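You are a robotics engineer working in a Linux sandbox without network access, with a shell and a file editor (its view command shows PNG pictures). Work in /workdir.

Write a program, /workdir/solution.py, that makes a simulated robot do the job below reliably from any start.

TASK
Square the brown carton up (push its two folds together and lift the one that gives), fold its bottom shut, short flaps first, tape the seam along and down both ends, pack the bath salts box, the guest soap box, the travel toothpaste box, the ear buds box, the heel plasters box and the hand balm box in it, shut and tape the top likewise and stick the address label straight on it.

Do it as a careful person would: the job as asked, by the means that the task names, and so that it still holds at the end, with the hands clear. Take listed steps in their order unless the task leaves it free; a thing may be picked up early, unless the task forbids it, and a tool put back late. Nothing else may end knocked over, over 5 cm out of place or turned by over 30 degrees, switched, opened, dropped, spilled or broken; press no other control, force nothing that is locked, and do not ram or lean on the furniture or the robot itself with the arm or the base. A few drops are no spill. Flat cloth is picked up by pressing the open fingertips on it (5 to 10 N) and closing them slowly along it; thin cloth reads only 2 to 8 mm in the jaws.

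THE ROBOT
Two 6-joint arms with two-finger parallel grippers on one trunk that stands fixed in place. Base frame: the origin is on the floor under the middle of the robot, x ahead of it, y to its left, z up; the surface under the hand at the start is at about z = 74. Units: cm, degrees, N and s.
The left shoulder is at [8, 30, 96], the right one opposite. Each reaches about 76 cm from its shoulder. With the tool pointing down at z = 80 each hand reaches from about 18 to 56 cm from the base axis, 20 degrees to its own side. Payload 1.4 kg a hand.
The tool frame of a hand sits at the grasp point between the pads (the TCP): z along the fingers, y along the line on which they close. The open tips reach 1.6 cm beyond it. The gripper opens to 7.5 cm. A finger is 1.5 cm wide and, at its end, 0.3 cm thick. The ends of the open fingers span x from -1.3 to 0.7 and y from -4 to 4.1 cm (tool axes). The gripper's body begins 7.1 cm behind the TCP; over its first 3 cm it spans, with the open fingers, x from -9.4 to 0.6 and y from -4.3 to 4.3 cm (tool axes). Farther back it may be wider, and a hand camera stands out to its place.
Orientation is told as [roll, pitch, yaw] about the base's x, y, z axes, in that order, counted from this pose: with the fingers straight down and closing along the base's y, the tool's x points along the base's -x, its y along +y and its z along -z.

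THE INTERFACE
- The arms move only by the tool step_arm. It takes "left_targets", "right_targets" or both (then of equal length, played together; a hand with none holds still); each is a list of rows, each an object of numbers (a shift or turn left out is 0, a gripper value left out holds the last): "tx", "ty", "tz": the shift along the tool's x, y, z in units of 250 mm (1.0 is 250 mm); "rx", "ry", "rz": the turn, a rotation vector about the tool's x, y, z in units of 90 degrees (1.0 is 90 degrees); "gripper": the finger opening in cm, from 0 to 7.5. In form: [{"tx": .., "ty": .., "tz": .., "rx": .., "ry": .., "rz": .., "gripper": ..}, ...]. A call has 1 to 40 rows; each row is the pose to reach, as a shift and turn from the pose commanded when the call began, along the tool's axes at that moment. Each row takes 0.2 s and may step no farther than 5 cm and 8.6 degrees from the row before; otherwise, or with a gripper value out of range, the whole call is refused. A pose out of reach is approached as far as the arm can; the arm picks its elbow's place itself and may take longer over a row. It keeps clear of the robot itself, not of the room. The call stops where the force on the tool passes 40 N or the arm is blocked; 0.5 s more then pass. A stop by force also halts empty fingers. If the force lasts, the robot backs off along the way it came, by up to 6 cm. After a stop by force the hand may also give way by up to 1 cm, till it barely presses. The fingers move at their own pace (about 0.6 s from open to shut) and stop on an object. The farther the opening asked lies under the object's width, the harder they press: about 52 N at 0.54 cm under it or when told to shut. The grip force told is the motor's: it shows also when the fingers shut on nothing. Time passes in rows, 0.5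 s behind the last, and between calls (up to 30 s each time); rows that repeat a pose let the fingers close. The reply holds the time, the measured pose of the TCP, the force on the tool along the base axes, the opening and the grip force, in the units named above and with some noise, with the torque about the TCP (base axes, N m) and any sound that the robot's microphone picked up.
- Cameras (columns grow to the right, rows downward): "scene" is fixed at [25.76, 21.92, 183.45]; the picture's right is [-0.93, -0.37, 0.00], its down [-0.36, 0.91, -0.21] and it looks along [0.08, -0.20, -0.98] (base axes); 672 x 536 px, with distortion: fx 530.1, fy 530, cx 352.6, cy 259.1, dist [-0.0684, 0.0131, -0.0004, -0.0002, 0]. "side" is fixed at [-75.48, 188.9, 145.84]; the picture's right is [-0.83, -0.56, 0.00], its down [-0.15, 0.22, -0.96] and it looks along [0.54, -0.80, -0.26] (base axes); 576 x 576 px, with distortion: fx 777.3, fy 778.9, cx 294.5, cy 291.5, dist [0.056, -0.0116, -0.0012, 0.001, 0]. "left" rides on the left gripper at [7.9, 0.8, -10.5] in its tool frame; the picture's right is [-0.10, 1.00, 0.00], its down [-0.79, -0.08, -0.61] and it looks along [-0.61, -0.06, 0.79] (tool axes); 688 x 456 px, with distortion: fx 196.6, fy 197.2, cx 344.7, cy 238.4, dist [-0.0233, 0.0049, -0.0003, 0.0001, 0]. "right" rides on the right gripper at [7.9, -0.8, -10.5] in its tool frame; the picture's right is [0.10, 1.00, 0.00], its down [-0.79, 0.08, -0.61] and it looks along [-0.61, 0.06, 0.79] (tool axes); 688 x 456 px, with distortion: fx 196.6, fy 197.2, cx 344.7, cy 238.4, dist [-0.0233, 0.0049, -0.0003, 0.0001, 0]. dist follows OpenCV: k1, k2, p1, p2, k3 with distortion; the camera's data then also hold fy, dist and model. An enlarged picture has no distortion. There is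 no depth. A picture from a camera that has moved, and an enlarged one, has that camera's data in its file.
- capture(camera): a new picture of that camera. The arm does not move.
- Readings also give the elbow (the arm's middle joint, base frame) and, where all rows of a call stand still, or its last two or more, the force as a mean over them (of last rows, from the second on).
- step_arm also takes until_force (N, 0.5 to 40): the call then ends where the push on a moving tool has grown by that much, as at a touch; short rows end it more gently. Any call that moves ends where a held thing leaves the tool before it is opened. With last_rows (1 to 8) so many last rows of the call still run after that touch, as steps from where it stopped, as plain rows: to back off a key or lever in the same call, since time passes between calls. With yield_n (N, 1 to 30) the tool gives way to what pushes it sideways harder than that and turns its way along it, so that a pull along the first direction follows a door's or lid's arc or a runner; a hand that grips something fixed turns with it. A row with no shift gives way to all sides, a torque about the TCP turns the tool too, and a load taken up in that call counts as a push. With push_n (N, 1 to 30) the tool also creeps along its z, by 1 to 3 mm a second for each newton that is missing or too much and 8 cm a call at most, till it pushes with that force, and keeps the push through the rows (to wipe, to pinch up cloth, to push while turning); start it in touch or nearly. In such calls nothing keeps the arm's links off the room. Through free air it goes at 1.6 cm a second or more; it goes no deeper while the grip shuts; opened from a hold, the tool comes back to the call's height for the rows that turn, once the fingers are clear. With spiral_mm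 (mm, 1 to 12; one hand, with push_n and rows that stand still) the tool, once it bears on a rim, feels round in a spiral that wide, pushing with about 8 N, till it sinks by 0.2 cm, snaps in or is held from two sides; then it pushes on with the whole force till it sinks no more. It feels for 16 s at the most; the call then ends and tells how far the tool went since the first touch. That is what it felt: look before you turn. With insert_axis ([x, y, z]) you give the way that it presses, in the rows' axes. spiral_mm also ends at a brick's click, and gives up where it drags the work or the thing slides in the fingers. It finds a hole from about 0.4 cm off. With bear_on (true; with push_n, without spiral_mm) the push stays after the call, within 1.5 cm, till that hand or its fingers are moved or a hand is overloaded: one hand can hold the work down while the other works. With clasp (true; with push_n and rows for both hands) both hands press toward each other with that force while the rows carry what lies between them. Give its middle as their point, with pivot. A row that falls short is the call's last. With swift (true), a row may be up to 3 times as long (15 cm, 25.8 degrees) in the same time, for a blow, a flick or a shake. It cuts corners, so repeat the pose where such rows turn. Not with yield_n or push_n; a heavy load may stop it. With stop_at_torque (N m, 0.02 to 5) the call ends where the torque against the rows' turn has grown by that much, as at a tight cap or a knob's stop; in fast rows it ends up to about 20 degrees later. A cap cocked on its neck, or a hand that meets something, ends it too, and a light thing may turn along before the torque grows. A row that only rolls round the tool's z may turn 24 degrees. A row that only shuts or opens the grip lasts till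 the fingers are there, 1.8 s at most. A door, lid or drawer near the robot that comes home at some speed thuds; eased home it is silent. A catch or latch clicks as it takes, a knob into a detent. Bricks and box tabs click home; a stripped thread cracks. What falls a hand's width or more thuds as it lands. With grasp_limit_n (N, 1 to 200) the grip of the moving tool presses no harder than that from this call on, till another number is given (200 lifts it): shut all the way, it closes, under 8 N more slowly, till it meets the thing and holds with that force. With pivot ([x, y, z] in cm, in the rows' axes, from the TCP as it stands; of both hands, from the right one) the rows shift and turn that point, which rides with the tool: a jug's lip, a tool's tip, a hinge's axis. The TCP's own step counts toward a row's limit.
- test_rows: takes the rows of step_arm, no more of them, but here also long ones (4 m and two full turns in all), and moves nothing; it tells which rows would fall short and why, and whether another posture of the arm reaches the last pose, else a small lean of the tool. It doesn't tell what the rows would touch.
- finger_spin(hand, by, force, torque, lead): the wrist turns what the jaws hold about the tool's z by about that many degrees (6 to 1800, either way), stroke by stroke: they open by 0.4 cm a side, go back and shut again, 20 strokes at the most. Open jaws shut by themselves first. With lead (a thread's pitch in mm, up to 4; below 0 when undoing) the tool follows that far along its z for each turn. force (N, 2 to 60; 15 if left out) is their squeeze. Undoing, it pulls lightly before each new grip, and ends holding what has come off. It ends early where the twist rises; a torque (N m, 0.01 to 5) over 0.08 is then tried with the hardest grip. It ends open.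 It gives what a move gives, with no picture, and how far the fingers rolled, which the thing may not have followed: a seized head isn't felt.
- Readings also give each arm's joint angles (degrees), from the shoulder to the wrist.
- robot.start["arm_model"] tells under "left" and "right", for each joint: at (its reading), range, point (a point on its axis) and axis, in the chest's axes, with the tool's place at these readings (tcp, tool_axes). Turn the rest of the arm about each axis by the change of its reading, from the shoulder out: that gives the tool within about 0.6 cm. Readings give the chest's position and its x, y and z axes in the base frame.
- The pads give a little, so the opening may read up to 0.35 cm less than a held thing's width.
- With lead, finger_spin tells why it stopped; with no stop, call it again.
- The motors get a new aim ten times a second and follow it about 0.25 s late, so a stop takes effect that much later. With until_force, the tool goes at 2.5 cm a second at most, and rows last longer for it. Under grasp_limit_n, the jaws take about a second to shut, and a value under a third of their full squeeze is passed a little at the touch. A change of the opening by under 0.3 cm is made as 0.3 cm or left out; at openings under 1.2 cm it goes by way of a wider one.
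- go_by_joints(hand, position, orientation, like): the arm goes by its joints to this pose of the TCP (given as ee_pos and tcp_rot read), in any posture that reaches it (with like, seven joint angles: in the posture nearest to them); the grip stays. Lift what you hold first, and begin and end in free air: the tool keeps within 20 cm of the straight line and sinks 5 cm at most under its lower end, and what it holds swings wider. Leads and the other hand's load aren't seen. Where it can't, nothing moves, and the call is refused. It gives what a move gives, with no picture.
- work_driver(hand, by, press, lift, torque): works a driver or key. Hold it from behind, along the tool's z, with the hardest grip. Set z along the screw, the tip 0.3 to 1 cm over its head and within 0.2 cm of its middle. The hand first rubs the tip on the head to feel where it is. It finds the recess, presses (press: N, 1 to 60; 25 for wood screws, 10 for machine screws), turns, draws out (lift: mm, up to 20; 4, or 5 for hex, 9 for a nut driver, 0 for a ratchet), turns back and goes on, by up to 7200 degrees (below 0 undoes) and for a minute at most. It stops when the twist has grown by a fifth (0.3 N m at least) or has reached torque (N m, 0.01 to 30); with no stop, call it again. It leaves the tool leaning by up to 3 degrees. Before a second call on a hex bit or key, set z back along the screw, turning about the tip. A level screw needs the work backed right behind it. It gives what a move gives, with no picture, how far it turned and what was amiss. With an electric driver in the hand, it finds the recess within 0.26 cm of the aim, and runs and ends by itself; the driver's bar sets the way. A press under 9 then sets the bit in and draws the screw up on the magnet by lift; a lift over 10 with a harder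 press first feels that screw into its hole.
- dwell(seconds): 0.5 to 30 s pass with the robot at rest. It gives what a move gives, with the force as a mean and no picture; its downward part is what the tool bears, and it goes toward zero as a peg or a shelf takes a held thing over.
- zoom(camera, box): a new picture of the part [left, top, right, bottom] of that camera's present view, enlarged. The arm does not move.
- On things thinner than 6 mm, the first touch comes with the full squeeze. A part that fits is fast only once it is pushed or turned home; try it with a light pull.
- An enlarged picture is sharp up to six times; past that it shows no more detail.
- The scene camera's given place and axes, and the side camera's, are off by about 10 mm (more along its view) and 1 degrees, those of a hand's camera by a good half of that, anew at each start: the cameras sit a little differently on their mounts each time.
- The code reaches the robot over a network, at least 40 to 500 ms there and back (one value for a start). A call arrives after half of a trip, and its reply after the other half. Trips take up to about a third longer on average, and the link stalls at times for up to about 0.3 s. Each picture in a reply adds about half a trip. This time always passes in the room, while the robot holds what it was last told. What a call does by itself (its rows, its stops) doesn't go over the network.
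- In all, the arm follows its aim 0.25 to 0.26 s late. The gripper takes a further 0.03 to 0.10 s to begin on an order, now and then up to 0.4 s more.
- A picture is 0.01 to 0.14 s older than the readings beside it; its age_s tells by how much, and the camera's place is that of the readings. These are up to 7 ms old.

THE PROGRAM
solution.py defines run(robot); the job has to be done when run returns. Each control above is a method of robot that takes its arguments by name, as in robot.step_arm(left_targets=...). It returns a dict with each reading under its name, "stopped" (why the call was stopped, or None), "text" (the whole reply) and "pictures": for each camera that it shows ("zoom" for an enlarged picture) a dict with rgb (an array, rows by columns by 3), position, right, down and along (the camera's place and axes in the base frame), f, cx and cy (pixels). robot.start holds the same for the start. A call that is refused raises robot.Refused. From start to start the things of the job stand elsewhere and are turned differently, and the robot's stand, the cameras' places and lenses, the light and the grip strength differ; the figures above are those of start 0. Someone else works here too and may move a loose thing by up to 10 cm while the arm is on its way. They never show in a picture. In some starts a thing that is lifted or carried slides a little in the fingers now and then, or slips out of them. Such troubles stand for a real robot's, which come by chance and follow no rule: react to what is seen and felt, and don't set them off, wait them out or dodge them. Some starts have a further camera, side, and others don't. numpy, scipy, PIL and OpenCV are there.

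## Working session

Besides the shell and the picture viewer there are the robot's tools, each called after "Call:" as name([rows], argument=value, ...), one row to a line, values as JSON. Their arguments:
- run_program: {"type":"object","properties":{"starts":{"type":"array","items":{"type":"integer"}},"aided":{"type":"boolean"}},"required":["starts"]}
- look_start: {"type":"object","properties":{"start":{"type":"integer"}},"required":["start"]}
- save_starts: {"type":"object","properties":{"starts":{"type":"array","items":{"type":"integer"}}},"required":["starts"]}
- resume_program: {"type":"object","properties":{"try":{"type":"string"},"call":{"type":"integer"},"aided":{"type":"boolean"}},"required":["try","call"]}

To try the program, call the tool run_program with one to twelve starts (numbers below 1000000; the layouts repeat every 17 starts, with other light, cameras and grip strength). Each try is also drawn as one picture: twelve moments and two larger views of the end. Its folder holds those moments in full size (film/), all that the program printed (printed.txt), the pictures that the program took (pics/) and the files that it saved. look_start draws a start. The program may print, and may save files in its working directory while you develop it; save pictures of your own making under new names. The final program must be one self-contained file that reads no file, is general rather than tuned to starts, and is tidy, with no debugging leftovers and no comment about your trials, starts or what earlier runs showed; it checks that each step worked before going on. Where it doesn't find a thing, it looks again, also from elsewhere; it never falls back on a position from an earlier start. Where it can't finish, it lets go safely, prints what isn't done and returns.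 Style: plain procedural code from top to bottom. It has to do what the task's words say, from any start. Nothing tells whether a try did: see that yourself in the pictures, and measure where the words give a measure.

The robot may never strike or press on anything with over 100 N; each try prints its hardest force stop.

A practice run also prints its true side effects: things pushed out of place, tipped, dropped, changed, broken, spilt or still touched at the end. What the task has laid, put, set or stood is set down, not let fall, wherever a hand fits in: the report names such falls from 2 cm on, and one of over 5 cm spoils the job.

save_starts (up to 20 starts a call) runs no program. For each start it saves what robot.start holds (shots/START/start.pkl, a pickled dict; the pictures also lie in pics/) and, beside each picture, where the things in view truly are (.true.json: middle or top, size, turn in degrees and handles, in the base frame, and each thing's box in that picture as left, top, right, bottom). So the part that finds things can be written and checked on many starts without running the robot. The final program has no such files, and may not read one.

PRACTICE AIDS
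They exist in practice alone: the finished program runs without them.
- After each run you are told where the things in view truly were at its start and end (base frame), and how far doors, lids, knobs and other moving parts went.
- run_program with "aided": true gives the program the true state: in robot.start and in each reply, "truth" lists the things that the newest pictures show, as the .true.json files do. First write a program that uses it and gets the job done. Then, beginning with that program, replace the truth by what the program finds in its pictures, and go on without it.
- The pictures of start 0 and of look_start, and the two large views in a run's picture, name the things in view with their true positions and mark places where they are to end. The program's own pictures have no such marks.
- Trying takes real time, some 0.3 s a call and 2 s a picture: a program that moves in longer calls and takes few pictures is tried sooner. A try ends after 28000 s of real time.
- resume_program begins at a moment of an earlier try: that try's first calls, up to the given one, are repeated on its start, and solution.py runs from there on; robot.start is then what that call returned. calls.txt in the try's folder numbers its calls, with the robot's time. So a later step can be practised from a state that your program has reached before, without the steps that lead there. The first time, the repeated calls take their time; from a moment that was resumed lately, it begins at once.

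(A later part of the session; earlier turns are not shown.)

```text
truly, at the end (base frame, cm): brown carton middle [43.2, -2.2, 74.2], turned -36.0 degrees; bath salts box middle [47.3, 59.7, 76.0], turned 35.0 degrees; brown carton inside top [40.5, -5.8, 81.8], turned -36.0 degrees; guest soap box middle [28.2, 32.2, 75.5], turned 5.0 degrees; travel toothpaste box middle [55.5, 47.7, 75.4], turned 20.0 degrees; ear buds box middle [63.1, 20.1, 75.9], turned 170.0 degrees; heel plasters box middle [38.9, 44.4, 75.2], turned 6.0 degrees; hand balm box middle [27.3, -25.2, 76.0], turned 65.0 degrees; address label middle [63.1, 33.4, 81.5], turned -91.0 degrees; red tape gun middle [43.0, -55.0, 76.9], turned 35.0 degrees; brown carton back bottom flap middle [50.0, -18.3, 75.1], turned to 0.0 degrees (shut 90.0, open 0.0); brown carton right bottom flap middle [53.0, -20.0, 74.4], turned to -0.0 degrees (shut 90.0, open 0.0); brown carton front bottom flap middle [37.9, -9.4, 74.2], turned to 0.0 degrees (shut 90.0, open 0.0); label feeder middle [65.7, 33.4, 77.7], turned -91.0 degrees; brown carton left bottom flap middle [35.3, -7.0, 74.8], turned to 0.4 degrees (shut 90.0, open 0.0); brown carton left top flap middle [45.4, 6.7, 74.8], turned to 0.3 degrees (shut 90.0, open 0.0)
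truly, parts that move: brown carton left bottom flap turns from 90 (shut) to 0 (open) degrees: 0 at the start, 0 to 0.4 on the way, 0.4 at the end; brown carton front bottom flap turns from 90 (shut) to 0 (open) degrees: 0 at the start, 0 to 0 on the way, 0 at the end; brown carton left wall turns from 90 (shut) to 0 (open) degrees: 2 at the start, 2 to 2 on the way, 2 at the end; brown carton back bottom flap turns from 90 (shut) to 0 (open) degrees: 0 at the start, 0 to 0 on the way, 0 at the end; brown carton left top flap turns from 90 (shut) to 0 (open) degrees: 0 at the start, 0 to 0.4 on the way, 0.3 at the end; brown carton back wall turns from 90 (shut) to 0 (open) degrees: 178 at the start, 178 to 178 on the way, 178 at the end; brown carton front top flap turns from 90 (shut) to 0 (open) degrees: 0 at the start, 0 to 0 on the way, 0 at the end; brown carton back top flap turns from 90 (shut) to 0 (open) degrees: 0 at the start, 0 to 0 on the way, 0 at the end
215 square the carton up Trouble: a move was stopped
241 square the carton up Trouble: a move was stopped
281 square the carton up Trouble: a move was stopped
298 square the carton up Trouble: a place is out of reach
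312 square the carton up Trouble: a place is out of reach
GAVE UP square the carton up

start 54: the program ran to its end; ended at 2098 s after 904 calls; force stops 0; side effects: none; picture: runs/117_start54/film.png
truly, at the start (base frame, cm): brown carton middle [43.6, 1.1, 74.2], turned -86.0 degrees; bath salts box middle [46.0, 23.7, 76.0], turned 5.0 degrees; brown carton inside top [39.2, 0.8, 81.8], turned -86.0 degrees; guest soap box middle [47.3, 33.7, 75.5], turned 4.0 degrees; travel toothpaste box middle [63.1, 9.1, 75.4], turned -94.0 degrees; ear buds box middle [66.1, -11.2, 75.9], turned 135.0 degrees; heel plasters box middle [33.7, 30.7, 75.2], turned 24.0 degrees; hand balm box middle [33.7, -32.5, 76.0], turned 17.0 degrees; address label middle [58.7, 35.6, 81.5], turned -112.0 degrees; brown carton front bottom flap middle [34.8, 0.6, 74.2], turned to 0.0 degrees (shut 90.0, open 0.0); brown carton back bottom flap middle [35.7, -14.4, 75.1], turned to 0.0 degrees (shut 90.0, open 0.0); brown carton left bottom flap middle [34.9, 4.1, 74.8], turned to 0.0 degrees (shut 90.0, open 0.0); brown carton right bottom flap middle [36.4, -17.9, 74.4], turned to -0.0 degrees (shut 90.0, open 0.0); brown carton back wall middle [44.6, -13.8, 75.1], turned to 178.0 degrees (shut 90.0, open 0.0); brown carton left wall middle [43.4, 4.6, 74.8], turned to 2.0 degrees (shut 90.0, open 0.0); brown carton front top flap middle [52.5, 1.7, 74.2], turned to 0.0 degrees (shut 90.0, open 0.0)
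truly, at the end (base frame, cm): brown carton middle [52.4, -1.8, 79.2], turned -26.0 degrees; bath salts box middle [49.4, -5.8, 76.6], turned 156.0 degrees; brown carton inside top [49.0, -8.7, 74.8], turned -26.0 degrees; guest soap box middle [53.9, -14.3, 76.2], turned -26.0 degrees; travel toothpaste box middle [43.6, -10.1, 76.2], turned 156.0 degrees; ear buds box middle [49.8, -6.8, 80.4], turned -115.0 degrees; heel plasters box middle [57.2, -8.6, 75.9], turned -25.0 degrees; hand balm box middle [46.9, -13.3, 79.3], turned 154.0 degrees; address label middle [51.1, -5.1, 84.5], turned -116.0 degrees; brown carton back wall middle [46.1, -15.8, 79.2], turned to 92.4 degrees (shut 90.0, open 0.0); brown carton back top flap middle [47.8, -12.4, 84.3], turned to 90.3 degrees (shut 90.0, open 0.0); red tape gun middle [57.2, -36.1, 76.9], turned 6.0 degrees; label feeder middle [61.1, 34.6, 77.7], turned -112.0 degrees; brown carton right top flap middle [55.8, -12.2, 83.9], turned to 90.0 degrees (shut 90.0, open 0.0); brown carton left top flap middle [42.7, -5.4, 83.9], turned to 90.0 degrees (shut 90.0, open 0.0); brown carton back bottom flap middle [47.8, -12.4, 74.2], turned to 90.0 degrees (shut 90.0, open 0.0)
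truly, parts that move: brown carton front bottom flap turns from 90 (shut) to 0 (open) degrees: 0 at the start, -1.5 to 90.4 on the way, 90 at the end; brown carton back bottom flap turns from 90 (shut) to 0 (open) degrees: 0 at the start, -12.9 to 90.4 on the way, 90 at the end; brown carton left bottom flap turns from 90 (shut) to 0 (open) degrees: 0 at the start, 0 to 152.3 on the way, 89.7 at the end; brown carton right bottom flap turns from 90 (shut) to 0 (open) degrees: -0 at the start, -0 to 151.6 on the way, 89.7 at the end; brown carton back wall turns from 90 (shut) to 0 (open) degrees: 178 at the start, 46.1 to 178 on the way, 92.4 at the end; brown carton left wall turns from 90 (shut) to 0 (open) degrees: 2 at the start, 2 to 133.9 on the way, 87.6 at the end; brown carton front top flap turns from 90 (shut) to 0 (open) degrees: 0 at the start, -2.5 to 90.3 on the way, 90.3 at the end; brown carton left top flap turns from 90 (shut) to 0 (open) degrees: 0 at the start, 0 to 143.1 on the way, 90 at the end
ALL DONE

start 61: the program ran to its end; ended at 2277 s after 947 calls; force stops 0; side effects: none; picture: runs/117_start61/film.png
truly, at the start (base frame, cm): brown carton middle [30.2, -1.0, 74.2], turned -58.0 degrees; bath salts box middle [20.2, 40.5, 76.0], turned -99.0 degrees; brown carton inside top [26.4, -3.4, 81.8], turned -58.0 degrees; guest soap box middle [32.1, 34.9, 75.5], turned 103.0 degrees; travel toothpaste box middle [48.5, 16.3, 75.4], turned -30.0 degrees; ear buds box middle [52.0, 3.3, 75.9], turned 9.0 degrees; heel plasters box middle [22.9, 21.3, 75.2], turned -113.0 degrees; hand balm box middle [52.2, -30.2, 76.0], turned -179.0 degrees; address label middle [45.9, 34.7, 81.5], turned -82.0 degrees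; brown carton left bottom flap middle [21.1, -2.6, 74.8], turned to 0.0 degrees (shut 90.0, open 0.0); brown carton front bottom flap middle [22.7, -5.7, 74.2], turned to 0.0 degrees (shut 90.0, open 0.0); brown carton left wall middle [28.3, 2.0, 74.8], turned to 2.0 degrees (shut 90.0, open 0.0); brown carton back bottom flap middle [30.7, -18.4, 75.1], turned to 0.0 degrees (shut 90.0, open 0.0); brown carton back wall middle [38.2, -13.6, 75.1], turned to 178.0 degrees (shut 90.0, open 0.0); label feeder middle [48.5, 35.1, 77.7], turned -82.0 degrees; brown carton left top flap middle [35.5, 6.5, 74.8], turned to 0.0 degrees (shut 90.0, open 0.0)
truly, at the end (base frame, cm): brown carton middle [50.9, -0.7, 79.2], turned -28.0 degrees; bath salts box middle [47.6, -4.3, 76.6], turned -31.0 degrees; brown carton inside top [47.3, -7.5, 74.8], turned -28.0 degrees; guest soap box middle [52.3, -13.0, 76.2], turned -32.0 degrees; travel toothpaste box middle [41.5, -8.7, 76.2], turned 153.0 degrees; ear buds box middle [48.2, -5.1, 80.4], turned 61.0 degrees; heel plasters box middle [55.4, -7.7, 75.9], turned 151.0 degrees; hand balm box middle [45.3, -11.3, 79.3], turned 148.0 degrees; address label middle [49.1, -4.0, 84.5], turned -117.0 degrees; red tape gun middle [38.6, -45.2, 76.9], turned 12.0 degrees; label feeder middle [48.5, 35.1, 77.7], turned -82.0 degrees; brown carton back wall middle [44.2, -14.5, 79.2], turned to 91.9 degrees (shut 90.0, open 0.0); brown carton back top flap middle [46.0, -11.2, 84.3], turned to 90.3 degrees (shut 90.0, open 0.0); brown carton right top flap middle [54.0, -11.1, 83.9], turned to 90.0 degrees (shut 90.0, open 0.0); brown carton left top flap middle [41.1, -4.1, 83.9], turned to 90.0 degrees (shut 90.0, open 0.0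); brown carton back bottom flap middle [46.0, -11.2, 74.2], turned to 90.0 degrees (shut 90.0, open 0.0)
truly, parts that move: brown carton left bottom flap turns from 90 (shut) to 0 (open) degrees: 0 at the start, -0.2 to 144.7 on the way, 89.7 at the end; brown carton front bottom flap turns from 90 (shut) to 0 (open) degrees: 0 at the start, -1.5 to 90.3 on the way, 90 at the end; brown carton left wall turns from 90 (shut) to 0 (open) degrees: 2 at the start, 2 to 135 on the way, 88.1 at the end; brown carton back bottom flap turns from 90 (shut) to 0 (open) degrees: 0 at the start, -11.1 to 90.4 on the way, 90 at the end; brown carton back wall turns from 90 (shut) to 0 (open) degrees: 178 at the start, 45 to 178 on the way, 91.9 at the end; brown carton left top flap turns from 90 (shut) to 0 (open) degrees: 0 at the start, 0 to 131.7 on the way, 90 at the end; brown carton front top flap turns from 90 (shut) to 0 (open) degrees: 0 at the start, 0 to 90.3 on the way, 90.3 at the end; brown carton back top flap turns from 90 (shut) to 0 (open) degrees: 0 at the start, -2.5 to 90.3 on the way, 90.3 at the end
ALL DONE

start 58: the program ran to its end; ended at 2451 s after 936 calls; force stops 0; side effects: none; picture: runs/117_start58/film.png
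truly, at the start (base frame, cm): brown carton middle [38.1, 9.2, 74.2], turned -78.0 degrees; bath salts box middle [40.6, 51.7, 76.0], turned -42.0 degrees; brown carton inside top [33.7, 8.3, 81.8], turned -78.0 degrees; guest soap box middle [27.6, 51.5, 75.5], turned -87.0 degrees; travel toothpaste box middle [55.1, 23.8, 75.4], turned -69.0 degrees; ear buds box middle [63.3, -14.5, 75.9], turned 100.0 degrees; heel plasters box middle [32.1, 32.9, 75.2], turned 76.0 degrees; hand balm box middle [45.9, -24.6, 76.0], turned 106.0 degrees; address label middle [55.3, 41.4, 81.5], turned -101.0 degrees; red tape gun middle [46.8, -38.3, 76.9], turned -5.0 degrees; brown carton left wall middle [37.4, 12.7, 74.8], turned to 2.0 degrees (shut 90.0, open 0.0); brown carton left bottom flap middle [29.0, 10.9, 74.8], turned to 0.0 degrees (shut 90.0, open 0.0); brown carton left top flap middle [45.7, 14.4, 74.8], turned to 0.0 degrees (shut 90.0, open 0.0); brown carton front bottom flap middle [29.4, 7.4, 74.2], turned to 0.0 degrees (shut 90.0, open 0.0); brown carton front top flap middle [46.8, 11.1, 74.2], turned to 0.0 degrees (shut 90.0, open 0.0); label feeder middle [57.8, 40.9, 77.7], turned -101.0 degrees
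truly, at the end (base frame, cm): brown carton middle [52.4, -1.4, 79.2], turned -27.0 degrees; bath salts box middle [49.1, -4.8, 76.6], turned 150.0 degrees; brown carton inside top [48.9, -8.2, 74.8], turned -27.0 degrees; guest soap box middle [54.8, -12.4, 76.2], turned 153.0 degrees; travel toothpaste box middle [43.8, -9.2, 76.2], turned 156.0 degrees; ear buds box middle [50.0, -6.0, 80.4], turned 65.0 degrees; heel plasters box middle [57.3, -7.7, 75.9], turned -27.0 degrees; hand balm box middle [46.9, -12.8, 79.2], turned -27.0 degrees; address label middle [50.7, -5.1, 84.5], turned -117.0 degrees; red tape gun middle [47.1, -38.6, 76.9], turned -5.0 degrees; brown carton back wall middle [45.9, -15.3, 79.2], turned to 91.9 degrees (shut 90.0, open 0.0); brown carton back top flap middle [47.6, -11.9, 84.3], turned to 90.3 degrees (shut 90.0, open 0.0); label feeder middle [57.8, 40.9, 77.7], turned -101.0 degrees; brown carton right top flap middle [55.7, -11.8, 83.9], turned to 90.0 degrees (shut 90.0, open 0.0); brown carton left top flap middle [42.6, -4.9, 83.9], turned to 90.0 degrees (shut 90.0, open 0.0); brown carton back bottom flap middle [47.6, -11.9, 74.2], turned to 90.0 degrees (shut 90.0, open 0.0)
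truly, parts that move: brown carton left wall turns from 90 (shut) to 0 (open) degrees: 2 at the start, 2 to 134.5 on the way, 88.1 at the end; brown carton left bottom flap turns from 90 (shut) to 0 (open) degrees: 0 at the start, -0.3 to 145 on the way, 89.7 at the end; brown carton left top flap turns from 90 (shut) to 0 (open) degrees: 0 at the start, 0 to 131.1 on the way, 90 at the end; brown carton front bottom flap turns from 90 (shut) to 0 (open) degrees: 0 at the start, -0.6 to 90.3 on the way, 90 at the end; brown carton front top flap turns from 90 (shut) to 0 (open) degrees: 0 at the start, -2.1 to 90.3 on the way, 90.3 at the end; brown carton back wall turns from 90 (shut) to 0 (open) degrees: 178 at the start, 45.5 to 178 on the way, 91.9 at the end; brown carton back bottom flap turns from 90 (shut) to 0 (open) degrees: 0 at the start, -11.8 to 90.4 on the way, 90 at the end; brown carton back top flap turns from 90 (shut) to 0 (open) degrees: 0 at the start, -15.1 to 90.3 on the way, 90.3 at the end
ALL DONE

start 35: the program ran to its end; ended at 2469 s after 1047 calls; force stops 0; side effects: none; picture: runs/117_start35/film.png
truly, at the start (base frame, cm): brown carton middle [48.7, 7.1, 74.2], turned -86.0 degrees; bath salts box middle [40.3, 48.9, 76.0], turned -84.0 degrees; brown carton inside top [44.2, 6.7, 81.8], turned -86.0 degrees; guest soap box middle [49.9, 40.6, 75.5], turned 144.0 degrees; travel toothpaste box middle [69.3, 14.7, 75.4], turned -65.0 degrees; ear buds box middle [69.6, -2.4, 75.9], turned -159.0 degrees; heel plasters box middle [45.1, 27.2, 75.2], turned 50.0 degrees; hand balm box middle [56.5, -26.3, 76.0], turned 57.0 degrees; address label middle [61.7, 40.8, 81.5], turned -101.0 degrees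; brown carton back bottom flap middle [40.9, -8.5, 75.1], turned to 0.0 degrees (shut 90.0, open 0.0); brown carton front bottom flap middle [39.8, 6.4, 74.2], turned to 0.0 degrees (shut 90.0, open 0.0); brown carton right bottom flap middle [41.5, -12.0, 74.4], turned to -0.0 degrees (shut 90.0, open 0.0); brown carton left bottom flap middle [40.0, 10.0, 74.8], turned to 0.0 degrees (shut 90.0, open 0.0); brown carton back wall middle [49.7, -7.9, 75.1], turned to 178.0 degrees (shut 90.0, open 0.0); brown carton left wall middle [48.4, 10.6, 74.8], turned to 2.0 degrees (shut 90.0, open 0.0); brown carton back top flap middle [58.6, -7.3, 75.1], turned to 0.0 degrees (shut 90.0, open 0.0)
truly, at the end (base frame, cm): brown carton middle [52.4, -1.0, 79.2], turned -27.0 degrees; bath salts box middle [49.0, -4.7, 76.6], turned -32.0 degrees; brown carton inside top [48.9, -7.9, 74.8], turned -27.0 degrees; guest soap box middle [54.5, -12.1, 76.2], turned 148.0 degrees; travel toothpaste box middle [43.4, -8.6, 76.2], turned 155.0 degrees; ear buds box middle [49.8, -5.7, 80.4], turned -116.0 degrees; heel plasters box middle [57.5, -6.9, 75.9], turned -27.0 degrees; hand balm box middle [46.6, -12.2, 79.2], turned 153.0 degrees; address label middle [50.8, -4.6, 84.5], turned -117.0 degrees; red tape gun middle [51.8, -39.7, 76.9], turned -7.0 degrees; brown carton back wall middle [45.8, -14.9, 79.2], turned to 91.9 degrees (shut 90.0, open 0.0); brown carton back top flap middle [47.6, -11.5, 84.3], turned to 90.3 degrees (shut 90.0, open 0.0); brown carton right top flap middle [55.6, -11.4, 83.9], turned to 90.0 degrees (shut 90.0, open 0.0); brown carton left top flap middle [42.6, -4.5, 83.9], turned to 90.0 degrees (shut 90.0, open 0.0); label feeder middle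 [64.2, 40.3, 77.7], turned -101.0 degrees; brown carton back bottom flap middle [47.6, -11.5, 74.2], turned to 90.0 degrees (shut 90.0, open 0.0)
truly, parts that move: brown carton back bottom flap turns from 90 (shut) to 0 (open) degrees: 0 at the start, -11.9 to 90.4 on the way, 90 at the end; brown carton front bottom flap turns from 90 (shut) to 0 (open) degrees: 0 at the start, -0.7 to 90.4 on the way, 90 at the end; brown carton right bottom flap turns from 90 (shut) to 0 (open) degrees: -0 at the start, -0 to 146.7 on the way, 89.7 at the end; brown carton left bottom flap turns from 90 (shut) to 0 (open) degrees: 0 at the start, 0 to 153.8 on the way, 89.7 at the end; brown carton back wall turns from 90 (shut) to 0 (open) degrees: 178 at the start, 46 to 178 on the way, 91.9 at the end; brown carton left wall turns from 90 (shut) to 0 (open) degrees: 2 at the start, 2 to 134 on the way, 88.1 at the end; brown carton back top flap turns from 90 (shut) to 0 (open) degrees: 0 at the start, -5 to 90.3 on the way, 90.3 at the end; brown carton left top flap turns from 90 (shut) to 0 (open) degrees: 0 at the start, 0 to 131.2 on the way, 90 at the end
616 pack the guest soap box Trouble: the guest soap box has slid in the fingers
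640 pack the guest soap box Trouble: the guest soap box has moved
756 pack the ear buds box Trouble: a place is out of reach
ALL DONE

start 45: the program ran to its end; ended at 2538 s after 984 calls; force stops 1, the hardest at 40 N; side effects: none; picture: runs/117_start45/film.png
truly, at the start (base frame, cm): brown carton middle [35.5, 11.6, 74.2], turned -84.0 degrees; bath salts box middle [33.5, 51.9, 76.0], turned 146.0 degrees; brown carton inside top [31.0, 11.1, 81.8], turned -84.0 degrees; guest soap box middle [32.4, 29.2, 75.5], turned 80.0 degrees; travel toothpaste box middle [34.2, 39.9, 75.4], turned 15.0 degrees; ear buds box middle [57.7, 4.2, 75.9], turned -167.0 degrees; heel plasters box middle [56.2, 21.4, 75.2], turned 22.0 degrees; hand balm box middle [26.8, -19.7, 76.0], turned 92.0 degrees; address label middle [50.1, 34.9, 81.5], turned -89.0 degrees; brown carton back bottom flap middle [28.3, -4.3, 75.1], turned to 0.0 degrees (shut 90.0, open 0.0); brown carton back wall middle [37.2, -3.3, 75.1], turned to 178.0 degrees (shut 90.0, open 0.0); brown carton front bottom flap middle [26.6, 10.6, 74.2], turned to 0.0 degrees (shut 90.0, open 0.0); brown carton left bottom flap middle [26.6, 14.1, 74.8], turned to 0.0 degrees (shut 90.0, open 0.0); brown carton left wall middle [35.1, 15.1, 74.8], turned to 2.0 degrees (shut 90.0, open 0.0); brown carton back top flap middle [46.0, -2.3, 75.1], turned to 0.0 degrees (shut 90.0, open 0.0); brown carton front top flap middle [44.3, 12.6, 74.2], turned to 0.0 degrees (shut 90.0, open 0.0)
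truly, at the end (base frame, cm): brown carton middle [52.6, -1.5, 79.2], turned -28.0 degrees; bath salts box middle [49.1, -5.2, 76.6], turned -32.0 degrees; brown carton inside top [49.0, -8.3, 74.8], turned -28.0 degrees; guest soap box middle [54.4, -12.7, 76.2], turned -32.0 degrees; travel toothpaste box middle [43.9, -8.8, 76.2], turned 152.0 degrees; ear buds box middle [50.0, -6.2, 80.4], turned -118.0 degrees; heel plasters box middle [57.3, -7.6, 75.9], turned -27.0 degrees; hand balm box middle [46.6, -12.6, 79.2], turned 152.0 degrees; address label middle [50.7, -4.8, 84.5], turned -119.0 degrees; red tape gun middle [45.0, -36.0, 76.9], turned 20.0 degrees; label feeder middle [52.7, 34.9, 77.7], turned -89.0 degrees; brown carton back wall middle [45.8, -15.3, 79.2], turned to 91.9 degrees (shut 90.0, open 0.0); brown carton back top flap middle [47.6, -11.9, 84.3], turned to 90.3 degrees (shut 90.0, open 0.0); brown carton right top flap middle [55.7, -11.9, 83.9], turned to 90.0 degrees (shut 90.0, open 0.0); brown carton left top flap middle [42.7, -4.8, 83.9], turned to 90.0 degrees (shut 90.0, open 0.0); brown carton back bottom flap middle [47.6, -11.9, 74.2], turned to 90.0 degrees (shut 90.0, open 0.0)
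truly, parts that move: brown carton back bottom flap turns from 90 (shut) to 0 (open) degrees: 0 at the start, -11.5 to 90.4 on the way, 90 at the end; brown carton back wall turns from 90 (shut) to 0 (open) degrees: 178 at the start, 45.3 to 178 on the way, 91.9 at the end; brown carton front bottom flap turns from 90 (shut) to 0 (open) degrees: 0 at the start, -1 to 90.4 on the way, 90 at the end; brown carton left bottom flap turns from 90 (shut) to 0 (open) degrees: 0 at the start, -0.1 to 151.9 on the way, 89.7 at the end; brown carton left wall turns from 90 (shut) to 0 (open) degrees: 2 at the start, 2 to 134.7 on the way, 88.1 at the end; brown carton back top flap turns from 90 (shut) to 0 (open) degrees: 0 at the start, -4.3 to 90.3 on the way, 90.3 at the end; brown carton front top flap turns from 90 (shut) to 0 (open) degrees: 0 at the start, -1.4 to 90.3 on the way, 90.3 at the end; brown carton left top flap turns from 90 (shut) to 0 (open) degrees: 0 at the start, 0 to 131.2 on the way, 90 at the end
112 make room Trouble: the heel plasters box has moved
199 square the carton up Trouble: a move was stopped
ALL DONE

start 55: the program ran to its end; ended at 1501 s after 660 calls; force stops 1, the hardest at 52 N; side effects: none; picture: runs/117_start55/film.png
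truly, at the start (base frame, cm): brown carton middle [41.7, 0.3, 74.2], turned -63.0 degrees; bath salts box middle [36.9, 39.8, 76.0], turned -112.0 degrees; brown carton inside top [37.7, -1.7, 81.8], turned -63.0 degrees; guest soap box middle [38.3, 29.3, 75.5], turned 3.0 degrees; travel toothpaste box middle [63.6, 15.8, 75.4], turned 111.0 degrees; ear buds box middle [60.9, -27.8, 75.9], turned -164.0 degrees; heel plasters box middle [52.5, 19.9, 75.2], turned 0.0 degrees; hand balm box middle [34.5, -29.7, 76.0], turned -136.0 degrees; address label middle [60.7, 33.7, 81.5], turned -106.0 degrees; brown carton left wall middle [40.1, 3.5, 74.8], turned to 2.0 degrees (shut 90.0, open 0.0); brown carton left bottom flap middle [32.5, -0.3, 74.8], turned to 0.0 degrees (shut 90.0, open 0.0); brown carton front bottom flap middle [33.7, -3.7, 74.2], turned to 0.0 degrees (shut 90.0, open 0.0); brown carton left top flap middle [47.7, 7.3, 74.8], turned to 0.0 degrees (shut 90.0, open 0.0); brown carton back bottom flap middle [40.5, -17.1, 75.1], turned to 0.0 degrees (shut 90.0, open 0.0); brown carton front top flap middle [49.6, 4.3, 74.2], turned to 0.0 degrees (shut 90.0, open 0.0); brown carton right bottom flap middle [42.4, -20.0, 74.4], turned to -0.0 degrees (shut 90.0, open 0.0)
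truly, at the end (base frame, cm): brown carton middle [50.6, -25.1, 85.3], turned 19.0 degrees; bath salts box middle [36.9, 39.8, 76.0], turned -112.0 degrees; brown carton inside top [59.3, -26.8, 85.7], turned 19.0 degrees; guest soap box middle [39.3, 55.5, 75.5], turned 38.0 degrees; travel toothpaste box middle [65.2, 17.1, 75.4], turned 133.0 degrees; ear buds box middle [55.5, -39.5, 75.9], turned 169.0 degrees; heel plasters box middle [51.5, 47.8, 75.2], turned 22.0 degrees; hand balm box middle [35.8, -39.7, 76.0], turned -18.0 degrees; address label middle [60.7, 33.7, 81.5], turned -106.0 degrees; brown carton front bottom flap middle [55.9, -31.1, 85.5], turned to 52.6 degrees (shut 90.0, open 0.0); brown carton left wall middle [57.5, -22.7, 96.5], turned to 87.4 degrees (shut 90.0, open 0.0); brown carton left bottom flap middle [58.9, -27.1, 92.7], turned to 91.6 degrees (shut 90.0, open 0.0); brown carton front top flap middle [47.8, -16.6, 85.3], turned to 1.3 degrees (shut 90.0, open 0.0); brown carton left top flap middle [54.7, -14.7, 96.5], turned to 0.9 degrees (shut 90.0, open 0.0); red tape gun middle [43.7, -55.3, 76.9], turned 38.0 degrees; brown carton back bottom flap middle [64.7, -28.1, 85.2], turned to 52.6 degrees (shut 90.0, open 0.0)
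truly, parts that move: brown carton left wall turns from 90 (shut) to 0 (open) degrees: 2 at the start, 2 to 135 on the way, 87.4 at the end; brown carton left bottom flap turns from 90 (shut) to 0 (open) degrees: 0 at the start, 0 to 152.5 on the way, 91.6 at the end; brown carton front bottom flap turns from 90 (shut) to 0 (open) degrees: 0 at the start, -0.8 to 90.4 on the way, 52.6 at the end; brown carton left top flap turns from 90 (shut) to 0 (open) degrees: 0 at the start, 0 to 3.9 on the way, 0.9 at the end; brown carton back bottom flap turns from 90 (shut) to 0 (open) degrees: 0 at the start, -11.8 to 90.4 on the way, 52.6 at the end; brown carton front top flap turns from 90 (shut) to 0 (open) degrees: 0 at the start, -0.1 to 1.8 on the way, 1.3 at the end; brown carton right bottom flap turns from 90 (shut) to 0 (open) degrees: -0 at the start, -0.1 to 150.1 on the way, 90.3 at the end; brown carton back wall turns from 90 (shut) to 0 (open) degrees: 178 at the start, 45 to 178 on the way, 92.5 at the end
110 make room Trouble: a move was stopped
221 square the carton up Trouble: a move was stopped
534 tape the bottom Trouble: the tape does not cover the seam
566 tape the bottom Trouble: a place is out of reach
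593 tape the bottom Trouble: a place is out of reach
620 tape the bottom Trouble: a place is out of reach
647 tape the bottom Trouble: a place is out of reach
GAVE UP tape the bottom
```

```bash
cd /workdir && cat src/tape.py
```

```text
# ---------------------------------------------------------------- the tape gun

# The gun's frame: x from the handle to the roll, y to the blade's side, z up as it lies.
ROLLER, ROLL, ROLLER_RADIUS = vec(14.17, -5.05, 0), vec(3.6, 0.9, 0), 1.2
GUN_WEIGHT, GUN_CENTRE = 4.3, vec(3, -0.5, 0)
GUN_BALLS = np.array([(*(ROLL + 3.4 * toward(a) + z * Z), 2.0) for a in range(0, 360, 40) for z in (-1, 1)]
                     + [(x, -1.7, -0.6, 1.6) for x in (-14, -11.5, -9, -6.5, -4)]
                     + [(*(ROLLER + z * Z), ROLLER_RADIUS) for z in (-1.6, 0, 1.6)] + [(11.5, -3.2, -2, 1.2), (9.5, -2.2, -2, 1.6)])
# The wrist can take the gun as it is found only one way round, and can tape with it only the other way round.
PLAIN_GRIP, TAPING_GRIP = (vec(-6, -1.7, -0.6), aim(0, 20)), (vec(-6, -1.7, -0.6), aim(0, 10, 180))
END_WALL, TAIL = LONG + ROLLER_RADIUS, 6.3
# The roller's places along the seam and below the top, and the gun's tilts.
FIRST_WALL = ((-END_WALL - 1.5, 6.0, 10), (-END_WALL, -1, 10))
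LAST_WALL = ((9.5, 0, 30), (END_WALL + 1, -1, 58), (END_WALL, TAIL, 55), (END_WALL, TAIL, 35))


def at_gun(pose, grip):
    """How much room the right hand has to take the gun with a grip."""
    return min(margin("right", backed_off(compose(pose, grip), by), hand_balls(5.5), room("gun")[1:]) for by in (0, 6))


def handier_grip(pose):
    return max((PLAIN_GRIP, TAPING_GRIP), key=lambda grip: min(slack("right", compose(pose, grip)), 10))


def take_gun(grip):
    """Take the gun by its handle and raise it a little."""
    for name in [name for name in SLOTS if name in S.pose and name not in S.packed]:
        if clearance(moved(hand_balls(5.5), compose(S.pose["gun"], grip)), S.blocks[name]) < 0.2:
            move_aside(name)
    fingers(right=5.5)
    go("right", backed_off(compose(S.pose["gun"], grip), 6))
    stayed("gun")
    pose = compose(S.pose["gun"], grip)
    move(right=[backed_off(pose, 3), pose], step=1.0, hold=1)
    fingers(5, right=0)
    require(abs(gap("right") - 2.2) < 0.5, "the fingers missed the gun's handle")
    S.home = S.home or S.pose["gun"]
    take_up("right", "gun", grip, GUN_BALLS)
    S.load["right"] = GUN_WEIGHT, point_of(invert(grip), GUN_CENTRE)
    lift(2.5 * Z, "right", step=1.0)


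def lay_gun(target):
    pose = compose(target, S.grip["right"])
    go("right", shifted(pose, 2.5 * Z))
    move(right=[pose], step=0.6)
    S.load.clear()
    move(right=[pose], hold=1)
    let_go("right", target, 5.5)
    move(right=[backed_off(pose, 6)])


def turn_gun():
    """Lay the gun down aside, turned so that it can be taken either way round."""
    def judge(pose):
        balls = moved(GUN_BALLS, pose)
        return min(clearance(balls, room("gun")[1:] + work_area()), (balls[:, 0] - balls[:, 3]).min() - S.near_edge + 4, 69 + balls[:, 1].min(),
                   at_gun(pose, PLAIN_GRIP), at_gun(pose, TAPING_GRIP))

    relocate("gun")
    take_gun(handier_grip(S.pose["gun"]))
    places = [(vec(x, y, THINGS["gun"].height), turn(Z, yaw)) for x, y, yaw in zip(*grid(range(34, 56, 3), range(-58, -41, 3), range(35, 86, 10)))]
    target = first_good(sorted(places, key=lambda pose: norm(pose[0] - (42, -54, 77))), judge, 2.0)
    dbg('gun to', target[0], heading_of(target[1][:, 0]))
    lay_gun(target)
    stand_by("right")
    relocate("gun")


def fetch_gun(grip):
    relocate("gun")
    if at_gun(S.pose["gun"], grip) < 0.3:
        turn_gun()
    take_gun(grip)


def return_gun():
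    fetch_gun(handier_grip(S.home))
    lay_gun(S.home)
    stand_by("right")
    relocate("gun")
    require(norm(S.pose["gun"][0] - S.home[0]) < 3 and angle_between(S.pose["gun"][1], S.home[1]) < 15, "the gun is not back")


def gun_axes(travel, tilt):
    """The gun upright over its roller, its handle tilted ahead by an angle."""
    c, s = cos_sin(tilt)
    return axes_of(-s * travel - c * Z, s * Z - c * travel, np.cross(Z, travel))


def roller_spot(along, down):
    """The roller's middle when it lies at a distance along the seam and below its place on top of the carton."""
    return S.pose["carton"][0] + along * seam_direction() + (HIGH + WALL / 2 + ROLLER_RADIUS - down) * Z


def rolling(along, down, tilt, push=np.zeros(3)):
    """The right hand's pose with the gun's roller at a place on the seam, where it exerts a force."""
    grip = S.grip.get("right", TAPING_GRIP)
    return placed(roller_spot(along, down), gun_axes(seam_direction(), tilt) @ grip[1], point_of(invert(grip), ROLLER), push)


def hand_with_gun():
    return np.vstack([hand_balls(2.2), moved(GUN_BALLS, invert(TAPING_GRIP))])


def straddle():
    """The left hand's pose with a fingertip on each long flap."""
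    R = aim(heading_of(-seam_direction()), 50)
    return roller_spot(6, ROLLER_RADIUS - 0.5) - R @ TIP_BALL, R


def plan_hold():
    """The margin and the pose of the left hand as it presses on the carton's top while the gun works on the last wall."""
    rival = np.vstack([body_balls("right", rolling(*stage), hand_with_gun()) for stage in LAST_WALL])
    heading, lean, along = grid(range(-130, -50, 10), (36, 46, 56), (-4, 0, 4))
    R = aim(heading, lean)
    poses = roller_spot(along[:, None], ROLLER_RADIUS - 0.5) + 5 * np.cross(seam_direction(), Z) - R @ TIP_BALL, R
    margins = np.minimum(margin("left", poses, hand_balls(0, 1.0), room(*CARTON_PARTS), rival), slack("left", shifted(poses, 4 * Z)) / 6 + 1)
    return margins.max(), pick(poses, margins.argmax())


def seam_spot(end):
    """Where the carton can stand for its long flaps to be folded and taped."""
    def taping():
        least = min(margin("right", rolling(*stage), hand_with_gun(), room(*CARTON_PARTS)) for stage in FIRST_WALL + LAST_WALL)
        return min(least + 0.3, plan_hold()[0])

    def judge(pose):
        return min(supposing(pose, lambda: min(plan_long_breaks(end)[-1], carton_margin([pose]))),
                   supposing(pose, taping, {(face, end): 90.0 for face in LONG_FACES}))

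    return first_good([spot_pose(spot, end) for spot in SEAM_SPOTS], judge)


def gaps_to_seam(end):
    """How far the far and the near long flap's edges are from the seam, seen from above."""
    return FLAP * (1 - cos_sin(angles_of(faces_for_hands(LONG_FACES).values(), end))[1])


def shut_enough(end):
    return gaps_to_seam(end).sum() < 6.0


def hold_flaps_down(end):
    """Press both long flaps shut with the left hand, a finger on each."""
    faces = faces_for_hands(LONG_FACES)
    far, near = gaps_to_seam(end)
    pose, aside = straddle(), (far - near) / 2 * outward(faces["left"])
    fingers(left=7.5)
    go("left", shifted(pose, 7 * Z + aside))
    move([with_tip(shifted(pose, 3.5 * Z + aside), -4 * Z), with_tip(shifted(pose, 1.5 * Z), -10 * Z), with_tip(pose, -20 * Z)], step=0.7)
    note_flaps(LONG_FACES, end, 90.0)


def lay_tape(way, *stages):
    """Roll through some stages, pushing one way, and harder from then on if no tape is heard to come off the roll."""
    move(right=[rolling(*stage, S.push * way) for stage in stages], step=0.55)
    dbg(gt('laid'), S.push)
    if "rip" not in S.sounds:
        S.push = min(S.push + 2, 12)


def start_strip():
    """Roll tape up the first end wall and over its edge.

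    The roller must be rising when it takes hold, or the strip tears off again."""
    go("right", rolling(*FIRST_WALL[0]))
    for S.push in (7, 9, 11):
        ahead = S.push * seam_direction()
        move(right=[rolling(-END_WALL - 0.8, 5.0, 10), rolling(-END_WALL - 0.6, 7.0, 10)], step=0.6)
        move(right=[rolling(-END_WALL, 6.6, 10), rolling(-END_WALL, 5.4, 10, ahead), rolling(-END_WALL, 3.9, 10, ahead)], step=0.6)
        dbg(gt('press'))
        if S.sounds[-1:] == ["rip"]:
            break
    move(right=[rolling(-END_WALL, 2.2, 10, ahead), rolling(-END_WALL, 2.2, 10)], step=0.6)
    S.push += 1
    for landing in (-9.5, -8.7, -7.5):
        move(right=[rolling(-END_WALL - 0.5, -1.5, 10), rolling(landing, -1.5, 10)], step=0.6)
        dbg(gt('above'))
        landing += np.clip(falls_short("right") @ seam_direction(), 0, 2.5)
        move(right=[rolling(landing, -1.5, 10), rolling(landing, 0, 10)], step=0.6)
        dbg(gt('landed'))
        lay_tape(-Z, (landing, 0, 10), (landing + 2.5, 0, 10))
        if falls_short("right") @ seam_direction() < 2.4:
            return


def roll_along_seam():
    """The left hand gives way to the roller, and then holds the carton down beside the seam."""
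    lay_tape(-Z, (1, 0, 10))
    move([straddle(), shifted(straddle(), 3 * Z + 2 * seam_direction())], step=1.0)
    fingers(left=0)
    stand_by("left")
    lay_tape(-Z, (9.5, 0, 30))
    least, holding = plan_hold()
    dbg('hold', least)
    go("left", shifted(holding, 3 * Z))
    move([holding, with_tip(holding, -21 * Z), with_tip(holding, 4 * seam_direction() - 21 * Z)], step=0.8)


def end_strip():
    """Roll the tape down the last wall and tilt the blade into it till it is heard to part."""
    back = -seam_direction()
    move(right=[rolling(9.5, 0, 30), rolling(10, -1, 35), rolling(END_WALL + 1, -1, 58), rolling(END_WALL + 1, 2.4, 58), rolling(END_WALL, 2.4, 58)], step=0.7)
    S.push -= 1
    lay_tape(back, (END_WALL, 2.4, 58), (END_WALL, 2.4, 58), (END_WALL, 4.6, 57))
    lay_tape(back, (END_WALL, TAIL, 55), (END_WALL, TAIL, 55))
    for tilts in ((48, 41, 34, 27), (21,), (15,)):
        move(right=[rolling(END_WALL, TAIL, tilt, 6 * back) for tilt in np.repeat(tilts, 2)], step=0.5)
        dbg(gt('cut'))
        if "snap" in S.sounds:
            break
    move(right=[rolling(END_WALL + 1, TAIL, 27), rolling(END_WALL + 4, 5, 27), rolling(END_WALL + 2, -8, 20)], step=1.0)
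    move([aimed("left")[:2], shifted(aimed("left")[:2], 4 * Z)])


def tape_share(view, points):
    """At which share of some points on the strip's line a view shows the tape: redder than the carton beside it, or glossy."""
    spots = points[:, None] + np.array([-4.2, -1.2, 1.2, 4.2])[:, None] * np.cross(Z, seam_direction())
    pixels = project(view.lens, view_pose(view), spots)[0].astype(np.float32)
    colours = np.log(cv2.remap(cv2.blur(view.rgb, (5, 5)), pixels, None, cv2.INTER_LINEAR, borderMode=cv2.BORDER_REPLICATE))
    steps = colours[:, 1:3] - colours[:, ::3]
    brighter, redder = steps.mean(-1).min(1), (steps @ (1, -1, 0)).min(1)
    dbg('brighter', brighter[::3] * 10, 'redder', redder[::3] * 10)
    return np.mean((brighter > 0.08) | (redder > 0.03))


def seam_is_taped():
    points = roller_spot(np.linspace(-10, 10, 15)[:, None], ROLLER_RADIUS)
    return all(tape_share(view, points) > 0.85 for view in shoot("scene", surroundings("carton")))


def end_is_taped(hand):
    """Look at the end wall on a hand's side."""
    points = roller_spot(SIDE[hand] * LONG, ROLLER_RADIUS + np.linspace(1.0, 3.4, 7)[:, None])
    around = np.vstack([points + side * np.cross(Z, seam_direction()) for side in (-4.5, 4.5)])
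    go(hand, viewpoint(hand, around[::3], SIDE[hand] * seam_direction()))
    rest()
    views = shoot(hand, np.vstack([around - 3 * Z, around + 2 * Z]))
    dbg(keep('end' + hand, views))
    stand_by(hand)
    return all(tape_share(view, points) > 0.8 for view in views)


def tape_seam(end):
    look_at_flaps(LONG_FACES, end)
    fetch_gun(TAPING_GRIP)
    go("right", rolling(-3, -10, 20))
    look_in_hand("right")
    track()
    hold_flaps_down(end)
    start_strip()
    roll_along_seam()
    end_strip()
    stand_by("left")
    lay_gun(S.former["gun"])
    stand_by("right")
    note_flaps(SHORT_FACES + LONG_FACES, end, 90.0)
    track()
    require(seam_is_taped(), "the tape does not cover the seam")
    require(all(map(end_is_taped, HANDS)), "the tape does not run down both ends")
```

```bash
cd /workdir && awk '$1>=975 && $1<=1025' runs/117_start36/log.txt | cut -c1-260 | head -80; grep -n -A14 "TROUBLE" runs/117_start36/log.txt | tail -60 | cut -c1-200
```

```text
984 TRACK true [48.8 -8.2 79.2] hd -29 up [ 0. -0.  1.] th 88 bb=90 bt=52 lt=88 rt=89 | prior (-0.0,-0.1,0.0) hd -0.2 sh -0 lt-10 | seen (-0.1,-0.2,0.0) hd -0.4 sh 0 lt-10 0.87
989 TRACK true [48.8 -8.2 79.2] hd -29 up [ 0. -0.  1.] th 88 bb=90 bt=52 lt=88 rt=89 | prior (-0.1,-0.2,0.0) hd -0.4 sh 0 lt-10 | seen (-0.1,-0.2,0.0) hd -0.5 sh 0 lt-10 0.87
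991 SEEN gun -0.4,-0.1,-1 moved 0.3
995 SEEN gun -0.3,-0.3,1 moved 0.2
999 TROUBLE Trouble('a move was stopped') @ tape_seam:2331 > go:682 > move:322 > play:348  th=88.0 bt=52 rb=90 rt=89 [52.3, -1.4, 79.2] -29.0 90
1007 TRACK true [48.8 -8.2 79.2] hd -29 up [ 0. -0.  1.] th 88 bb=90 bt=52 lt=88 rt=89 | prior (-0.1,-0.2,0.0) hd -0.5 sh 0 lt-10 | seen (-0.1,-0.2,0.0) hd -0.4 sh -0 lt-10 0.88
1016 TRACK true [48.8 -8.2 79.2] hd -29 up [ 0. -0.  1.] th 88 bb=90 bt=52 lt=88 rt=89 | prior (-0.1,-0.2,0.0) hd -0.4 sh -0 lt-10 | seen (-0.1,-0.2,0.0) hd -0.3 sh -0 lt-10 0.87
1018 SEEN gun -0.2,-0.2,1 moved 0.1
1020 SEEN gun -0.2,-0.2,1 moved 0.0
1021 TROUBLE Trouble('a place is out of reach') @ tape_seam:2330 > fetch_gun:2156 > turn_gun:2144 > take_gun:2114 > go:661 > require:191  th=88.0 bb=90 bt=52 lt=88 rt=89 [52.3, -1.4, 79.2] -29.0 90
104:450 TROUBLE Trouble('a move was stopped') @ tape_seam:2331 > go:682 > move:322 > play:348  th=87.4 bb=31 ft=2 lb=93 [45.8, -14.5, 86.6] -27.0 90
105-Trouble: a move was stopped
106-458 TRACK true [49.6 -7.8 86.6] hd -27 up [-0.  0. -1.] th 87 fb=53 ft=2 lb=93 rb=91 | prior (-0.1,-0.2,-0.0) hd -0.3 sh 1  | seen (-0.1,-0.2,-0.0) hd -0.4 sh 0  0.88
107-467 TRACK true [49.6 -7.8 86.6] hd -27 up [-0.  0. -1.] th 87 fb=53 ft=2 lb=93 rb=91 | prior (-0.1,-0.2,-0.0) hd -0.4 sh 0  | seen (-0.1,-0.2,-0.0) hd -0.4 sh 0  0.86
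108-469 SEEN gun -0.4,-0.0,-1 moved 0.1
109-473 SEEN gun -0.3,-0.2,0 moved 0.2
110-480 in hand fit 72.2
111-480 INHAND gun prior [-0.3 -0.4  0.6] seen [-0.5 -0.6  0.3] turned 3.3
112-482 TRACK true [49.6 -7.8 86.6] hd -27 up [ 0.  0. -1.] th 87 bb=31 fb=53 lb=93 rb=91 | prior (-0.2,-0.2,-0.0) hd -0.3 sh 0  | seen (-0.2,-0.2,-0.0) hd -0.3 sh 0  0.84
113-  [call 489 heard: rip]
114-489 press roller [-11.4   0.2  -5. ] b=8 C [45.9, -14.4, 86.6] -27.0
115-  [call 490 heard: rip]
116-491 above roller [-9.2  0.1  0.9] b=9 C [45.9, -14.4, 86.6] -27.0
117-492 landed roller [-9.7 -0.3  0.4] b=10 C [45.9, -14.4, 86.6] -27.0
118-  [call 493 heard: rip]
--
211:731 TROUBLE Trouble('the bath salts box has slid in the fingers') @ pack_box:2611 > put_in_slot:2590 > require:191  th=87.4 lb=90 lt=7 [50.0, -11.0, 79.2] -65.0 90
212-Trouble: the bath salts box has slid in the fingers
213-744 TRACK true [ 43.2 -14.6  79.2] hd -65 up [-0.  0.  1.] th 87 rb=90 | prior (-0.1,-0.2,-0.0) hd -0.3 sh 1  | seen (-0.1,-0.2,-0.0) hd -0.2 sh 1  0.83
214-748 SEEN bath  -0.2,-0.3,-1 moved 0.7
215-748 pack bath salts box 1.0 0.8 [-0.8  0.   2.2] (hd -41 lean 12 q [ 60.  10. -80.]) (hd 56 lean 24 q [ 15. -18.  80.])
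216-752 seen from right 68.6 [-0.2  0.4 -0.8] 0.7
217-754 gap 5.1 5.2 [0.1 0.  0.3]
218-759 in hand fit 66.7
219-759 INHAND bath salts box prior [ 0.5 -0.8 -0.9] seen [ 0.2 -0.4 -1. ] turned 9.0
220-759 slid [ 0.5 -0.1  0.1] 9.0 0.3
221-761 in: bath  [-0.7 -0.2  0.8] -1 20 hand off [-0.1  0.1 -1.5]
222-762 in: bath  [-0.6  0.1 -0.1] -4 3
223-767 TRACK true [ 43.2 -14.6  79.2] hd -65 up [-0.  0.  1.] th 87 rb=90 | prior (-0.1,-0.2,-0.0) hd -0.2 sh 1  | seen (-0.1,-0.3,-0.0) hd -0.2 sh 1  0.83
224-767 in: heel  [-0.2  0.6 -0. ] 1 0 | trave [-0.3  0.1 -0. ] -0 0 | guest [-0.1  0.9 -0. ] -5 0 | bath  [-0.6  0.1 -0.1] -4 3
225-DONE pack the bath salts box cpu 9 == checkpoint 14 at call 770 t=1806.8
--
288:999 TROUBLE Trouble('a move was stopped') @ tape_seam:2331 > go:682 > move:322 > play:348  th=88.0 bt=52 rb=90 rt=89 [52.3, -1.4, 79.2] -29.0 90
289-Trouble: a move was stopped
290-1007 TRACK true [48.8 -8.2 79.2] hd -29 up [ 0. -0.  1.] th 88 bb=90 bt=52 lt=88 rt=89 | prior (-0.1,-0.2,0.0) hd -0.5 sh 0 lt-10 | seen (-0.1,-0.2,0.0) hd -0.4 sh -0 lt-10 0.88
291-1016 TRACK true [48.8 -8.2 79.2] hd -29 up [ 0. -0.  1.] th 88 bb=90 bt=52 lt=88 rt=89 | prior (-0.1,-0.2,0.0) hd -0.4 sh -0 lt-10 | seen (-0.1,-0.2,0.0) hd -0.3 sh -0 lt-10 0.87
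292-1018 SEEN gun -0.2,-0.2,1 moved 0.1
293-1020 SEEN gun -0.2,-0.2,1 moved 0.0
294:1021 TROUBLE Trouble('a place is out of reach') @ tape_seam:2330 > fetch_gun:2156 > turn_gun:2144 > take_gun:2114 > go:661 > require:191  th=88.0 bb=90 bt=52 lt=88 rt=89 [52.3, -1.4, 79.2] -29.0 9
295-Trouble: a place is out of reach
296-1027 TRACK true [48.8 -8.2 79.2] hd -29 up [ 0. -0.  1.] th 88 bb=90 bt=52 lt=88 rt=89 | prior (-0.1,-0.2,0.0) hd -0.3 sh -0 lt-10 | seen (-0.1,-0.2,0.0) hd -0.4 sh 0 lt-10 0.87
297-1033 TRACK true [48.8 -8.2 79.2] hd -29 up [ 0. -0.  1.] th 88 bb=90 bt=52 lt=88 rt=89 | prior (-0.1,-0.2,0.0) hd -0.4 sh 0 lt-10 | seen (-0.1,-0.2,0.0) hd -0.4 sh 0 lt-10 0.86
298-1035 SEEN gun -0.2,-0.2,1 moved 0.0
299-1037 SEEN gun -0.2,-0.2,1 moved 0.0
300:1038 TROUBLE Trouble('a place is out of reach') @ tape_seam:2330 > fetch_gun:2156 > turn_gun:2144 > take_gun:2114 > go:661 > require:191  th=88.0 bb=90 bt=52 lt=88 rt=89 [52.3, -1.4, 79.2] -29.0 9
301-Trouble: a place is out of reach
302-1044 TRACK true [48.8 -8.2 79.2] hd -29 up [ 0. -0.  1.] th 88 bb=90 bt=52 lt=88 rt=89 | prior (-0.1,-0.2,0.0) hd -0.4 sh 0 lt-10 | seen (-0.1,-0.2,0.0) hd -0.4 sh -0 lt-10 0.85
303-1050 TRACK true [48.8 -8.2 79.2] hd -29 up [ 0. -0.  1.] th 88 bb=90 bt=52 lt=88 rt=89 | prior (-0.1,-0.2,0.0) hd -0.4 sh -0 lt-10 | seen (-0.1,-0.2,0.0) hd -0.4 sh -0 lt-10 0.86
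304-1052 SEEN gun -0.2,-0.2,1 moved 0.0
305-1054 SEEN gun -0.2,-0.2,1 moved 0.0
306:1055 TROUBLE Trouble('a place is out of reach') @ tape_seam:2330 > fetch_gun:2156 > turn_gun:2144 > take_gun:2114 > go:661 > require:191  th=88.0 bb=90 bt=52 lt=88 rt=89 [52.3, -1.4, 79.2] -29.0 9
307-Trouble: a place is out of reach
308-1061 TRACK true [48.8 -8.2 79.2] hd -29 up [ 0. -0.  1.] th 88 bb=90 bt=52 lt=88 rt=89 | prior (-0.1,-0.2,0.0) hd -0.4 sh -0 lt-10 | seen (-0.1,-0.2,0.0) hd -0.4 sh -0 lt-10 0.87
309-1067 TRACK true [48.8 -8.2 79.2] hd -29 up [ 0. -0.  1.] th 88 bb=90 bt=52 lt=88 rt=89 | prior (-0.1,-0.2,0.0) hd -0.4 sh -0 lt-10 | seen (-0.1,-0.2,0.0) hd -0.4 sh 0 lt-10 0.88
310-1069 SEEN gun -0.2,-0.2,1 moved 0.0
311-1071 SEEN gun -0.2,-0.2,1 moved 0.0
312:1072 TROUBLE Trouble('a place is out of reach') @ tape_seam:2330 > fetch_gun:2156 > turn_gun:2144 > take_gun:2114 > go:661 > require:191  th=88.0 bb=90 bt=52 lt=88 rt=89 [52.3, -1.4, 79.2] -29.0 9
313-Trouble: a place is out of reach
314-1078 TRACK true [48.8 -8.2 79.2] hd -29 up [ 0. -0.  1.] th 88 bb=90 bt=52 lt=88 rt=89 | prior (-0.1,-0.2,0.0) hd -0.4 sh 0 lt-10 | seen (-0.1,-0.1,0.0) hd -0.4 sh -0 lt-10 0.86
315-== checkpoint end at call 1079 t=2328.8
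```

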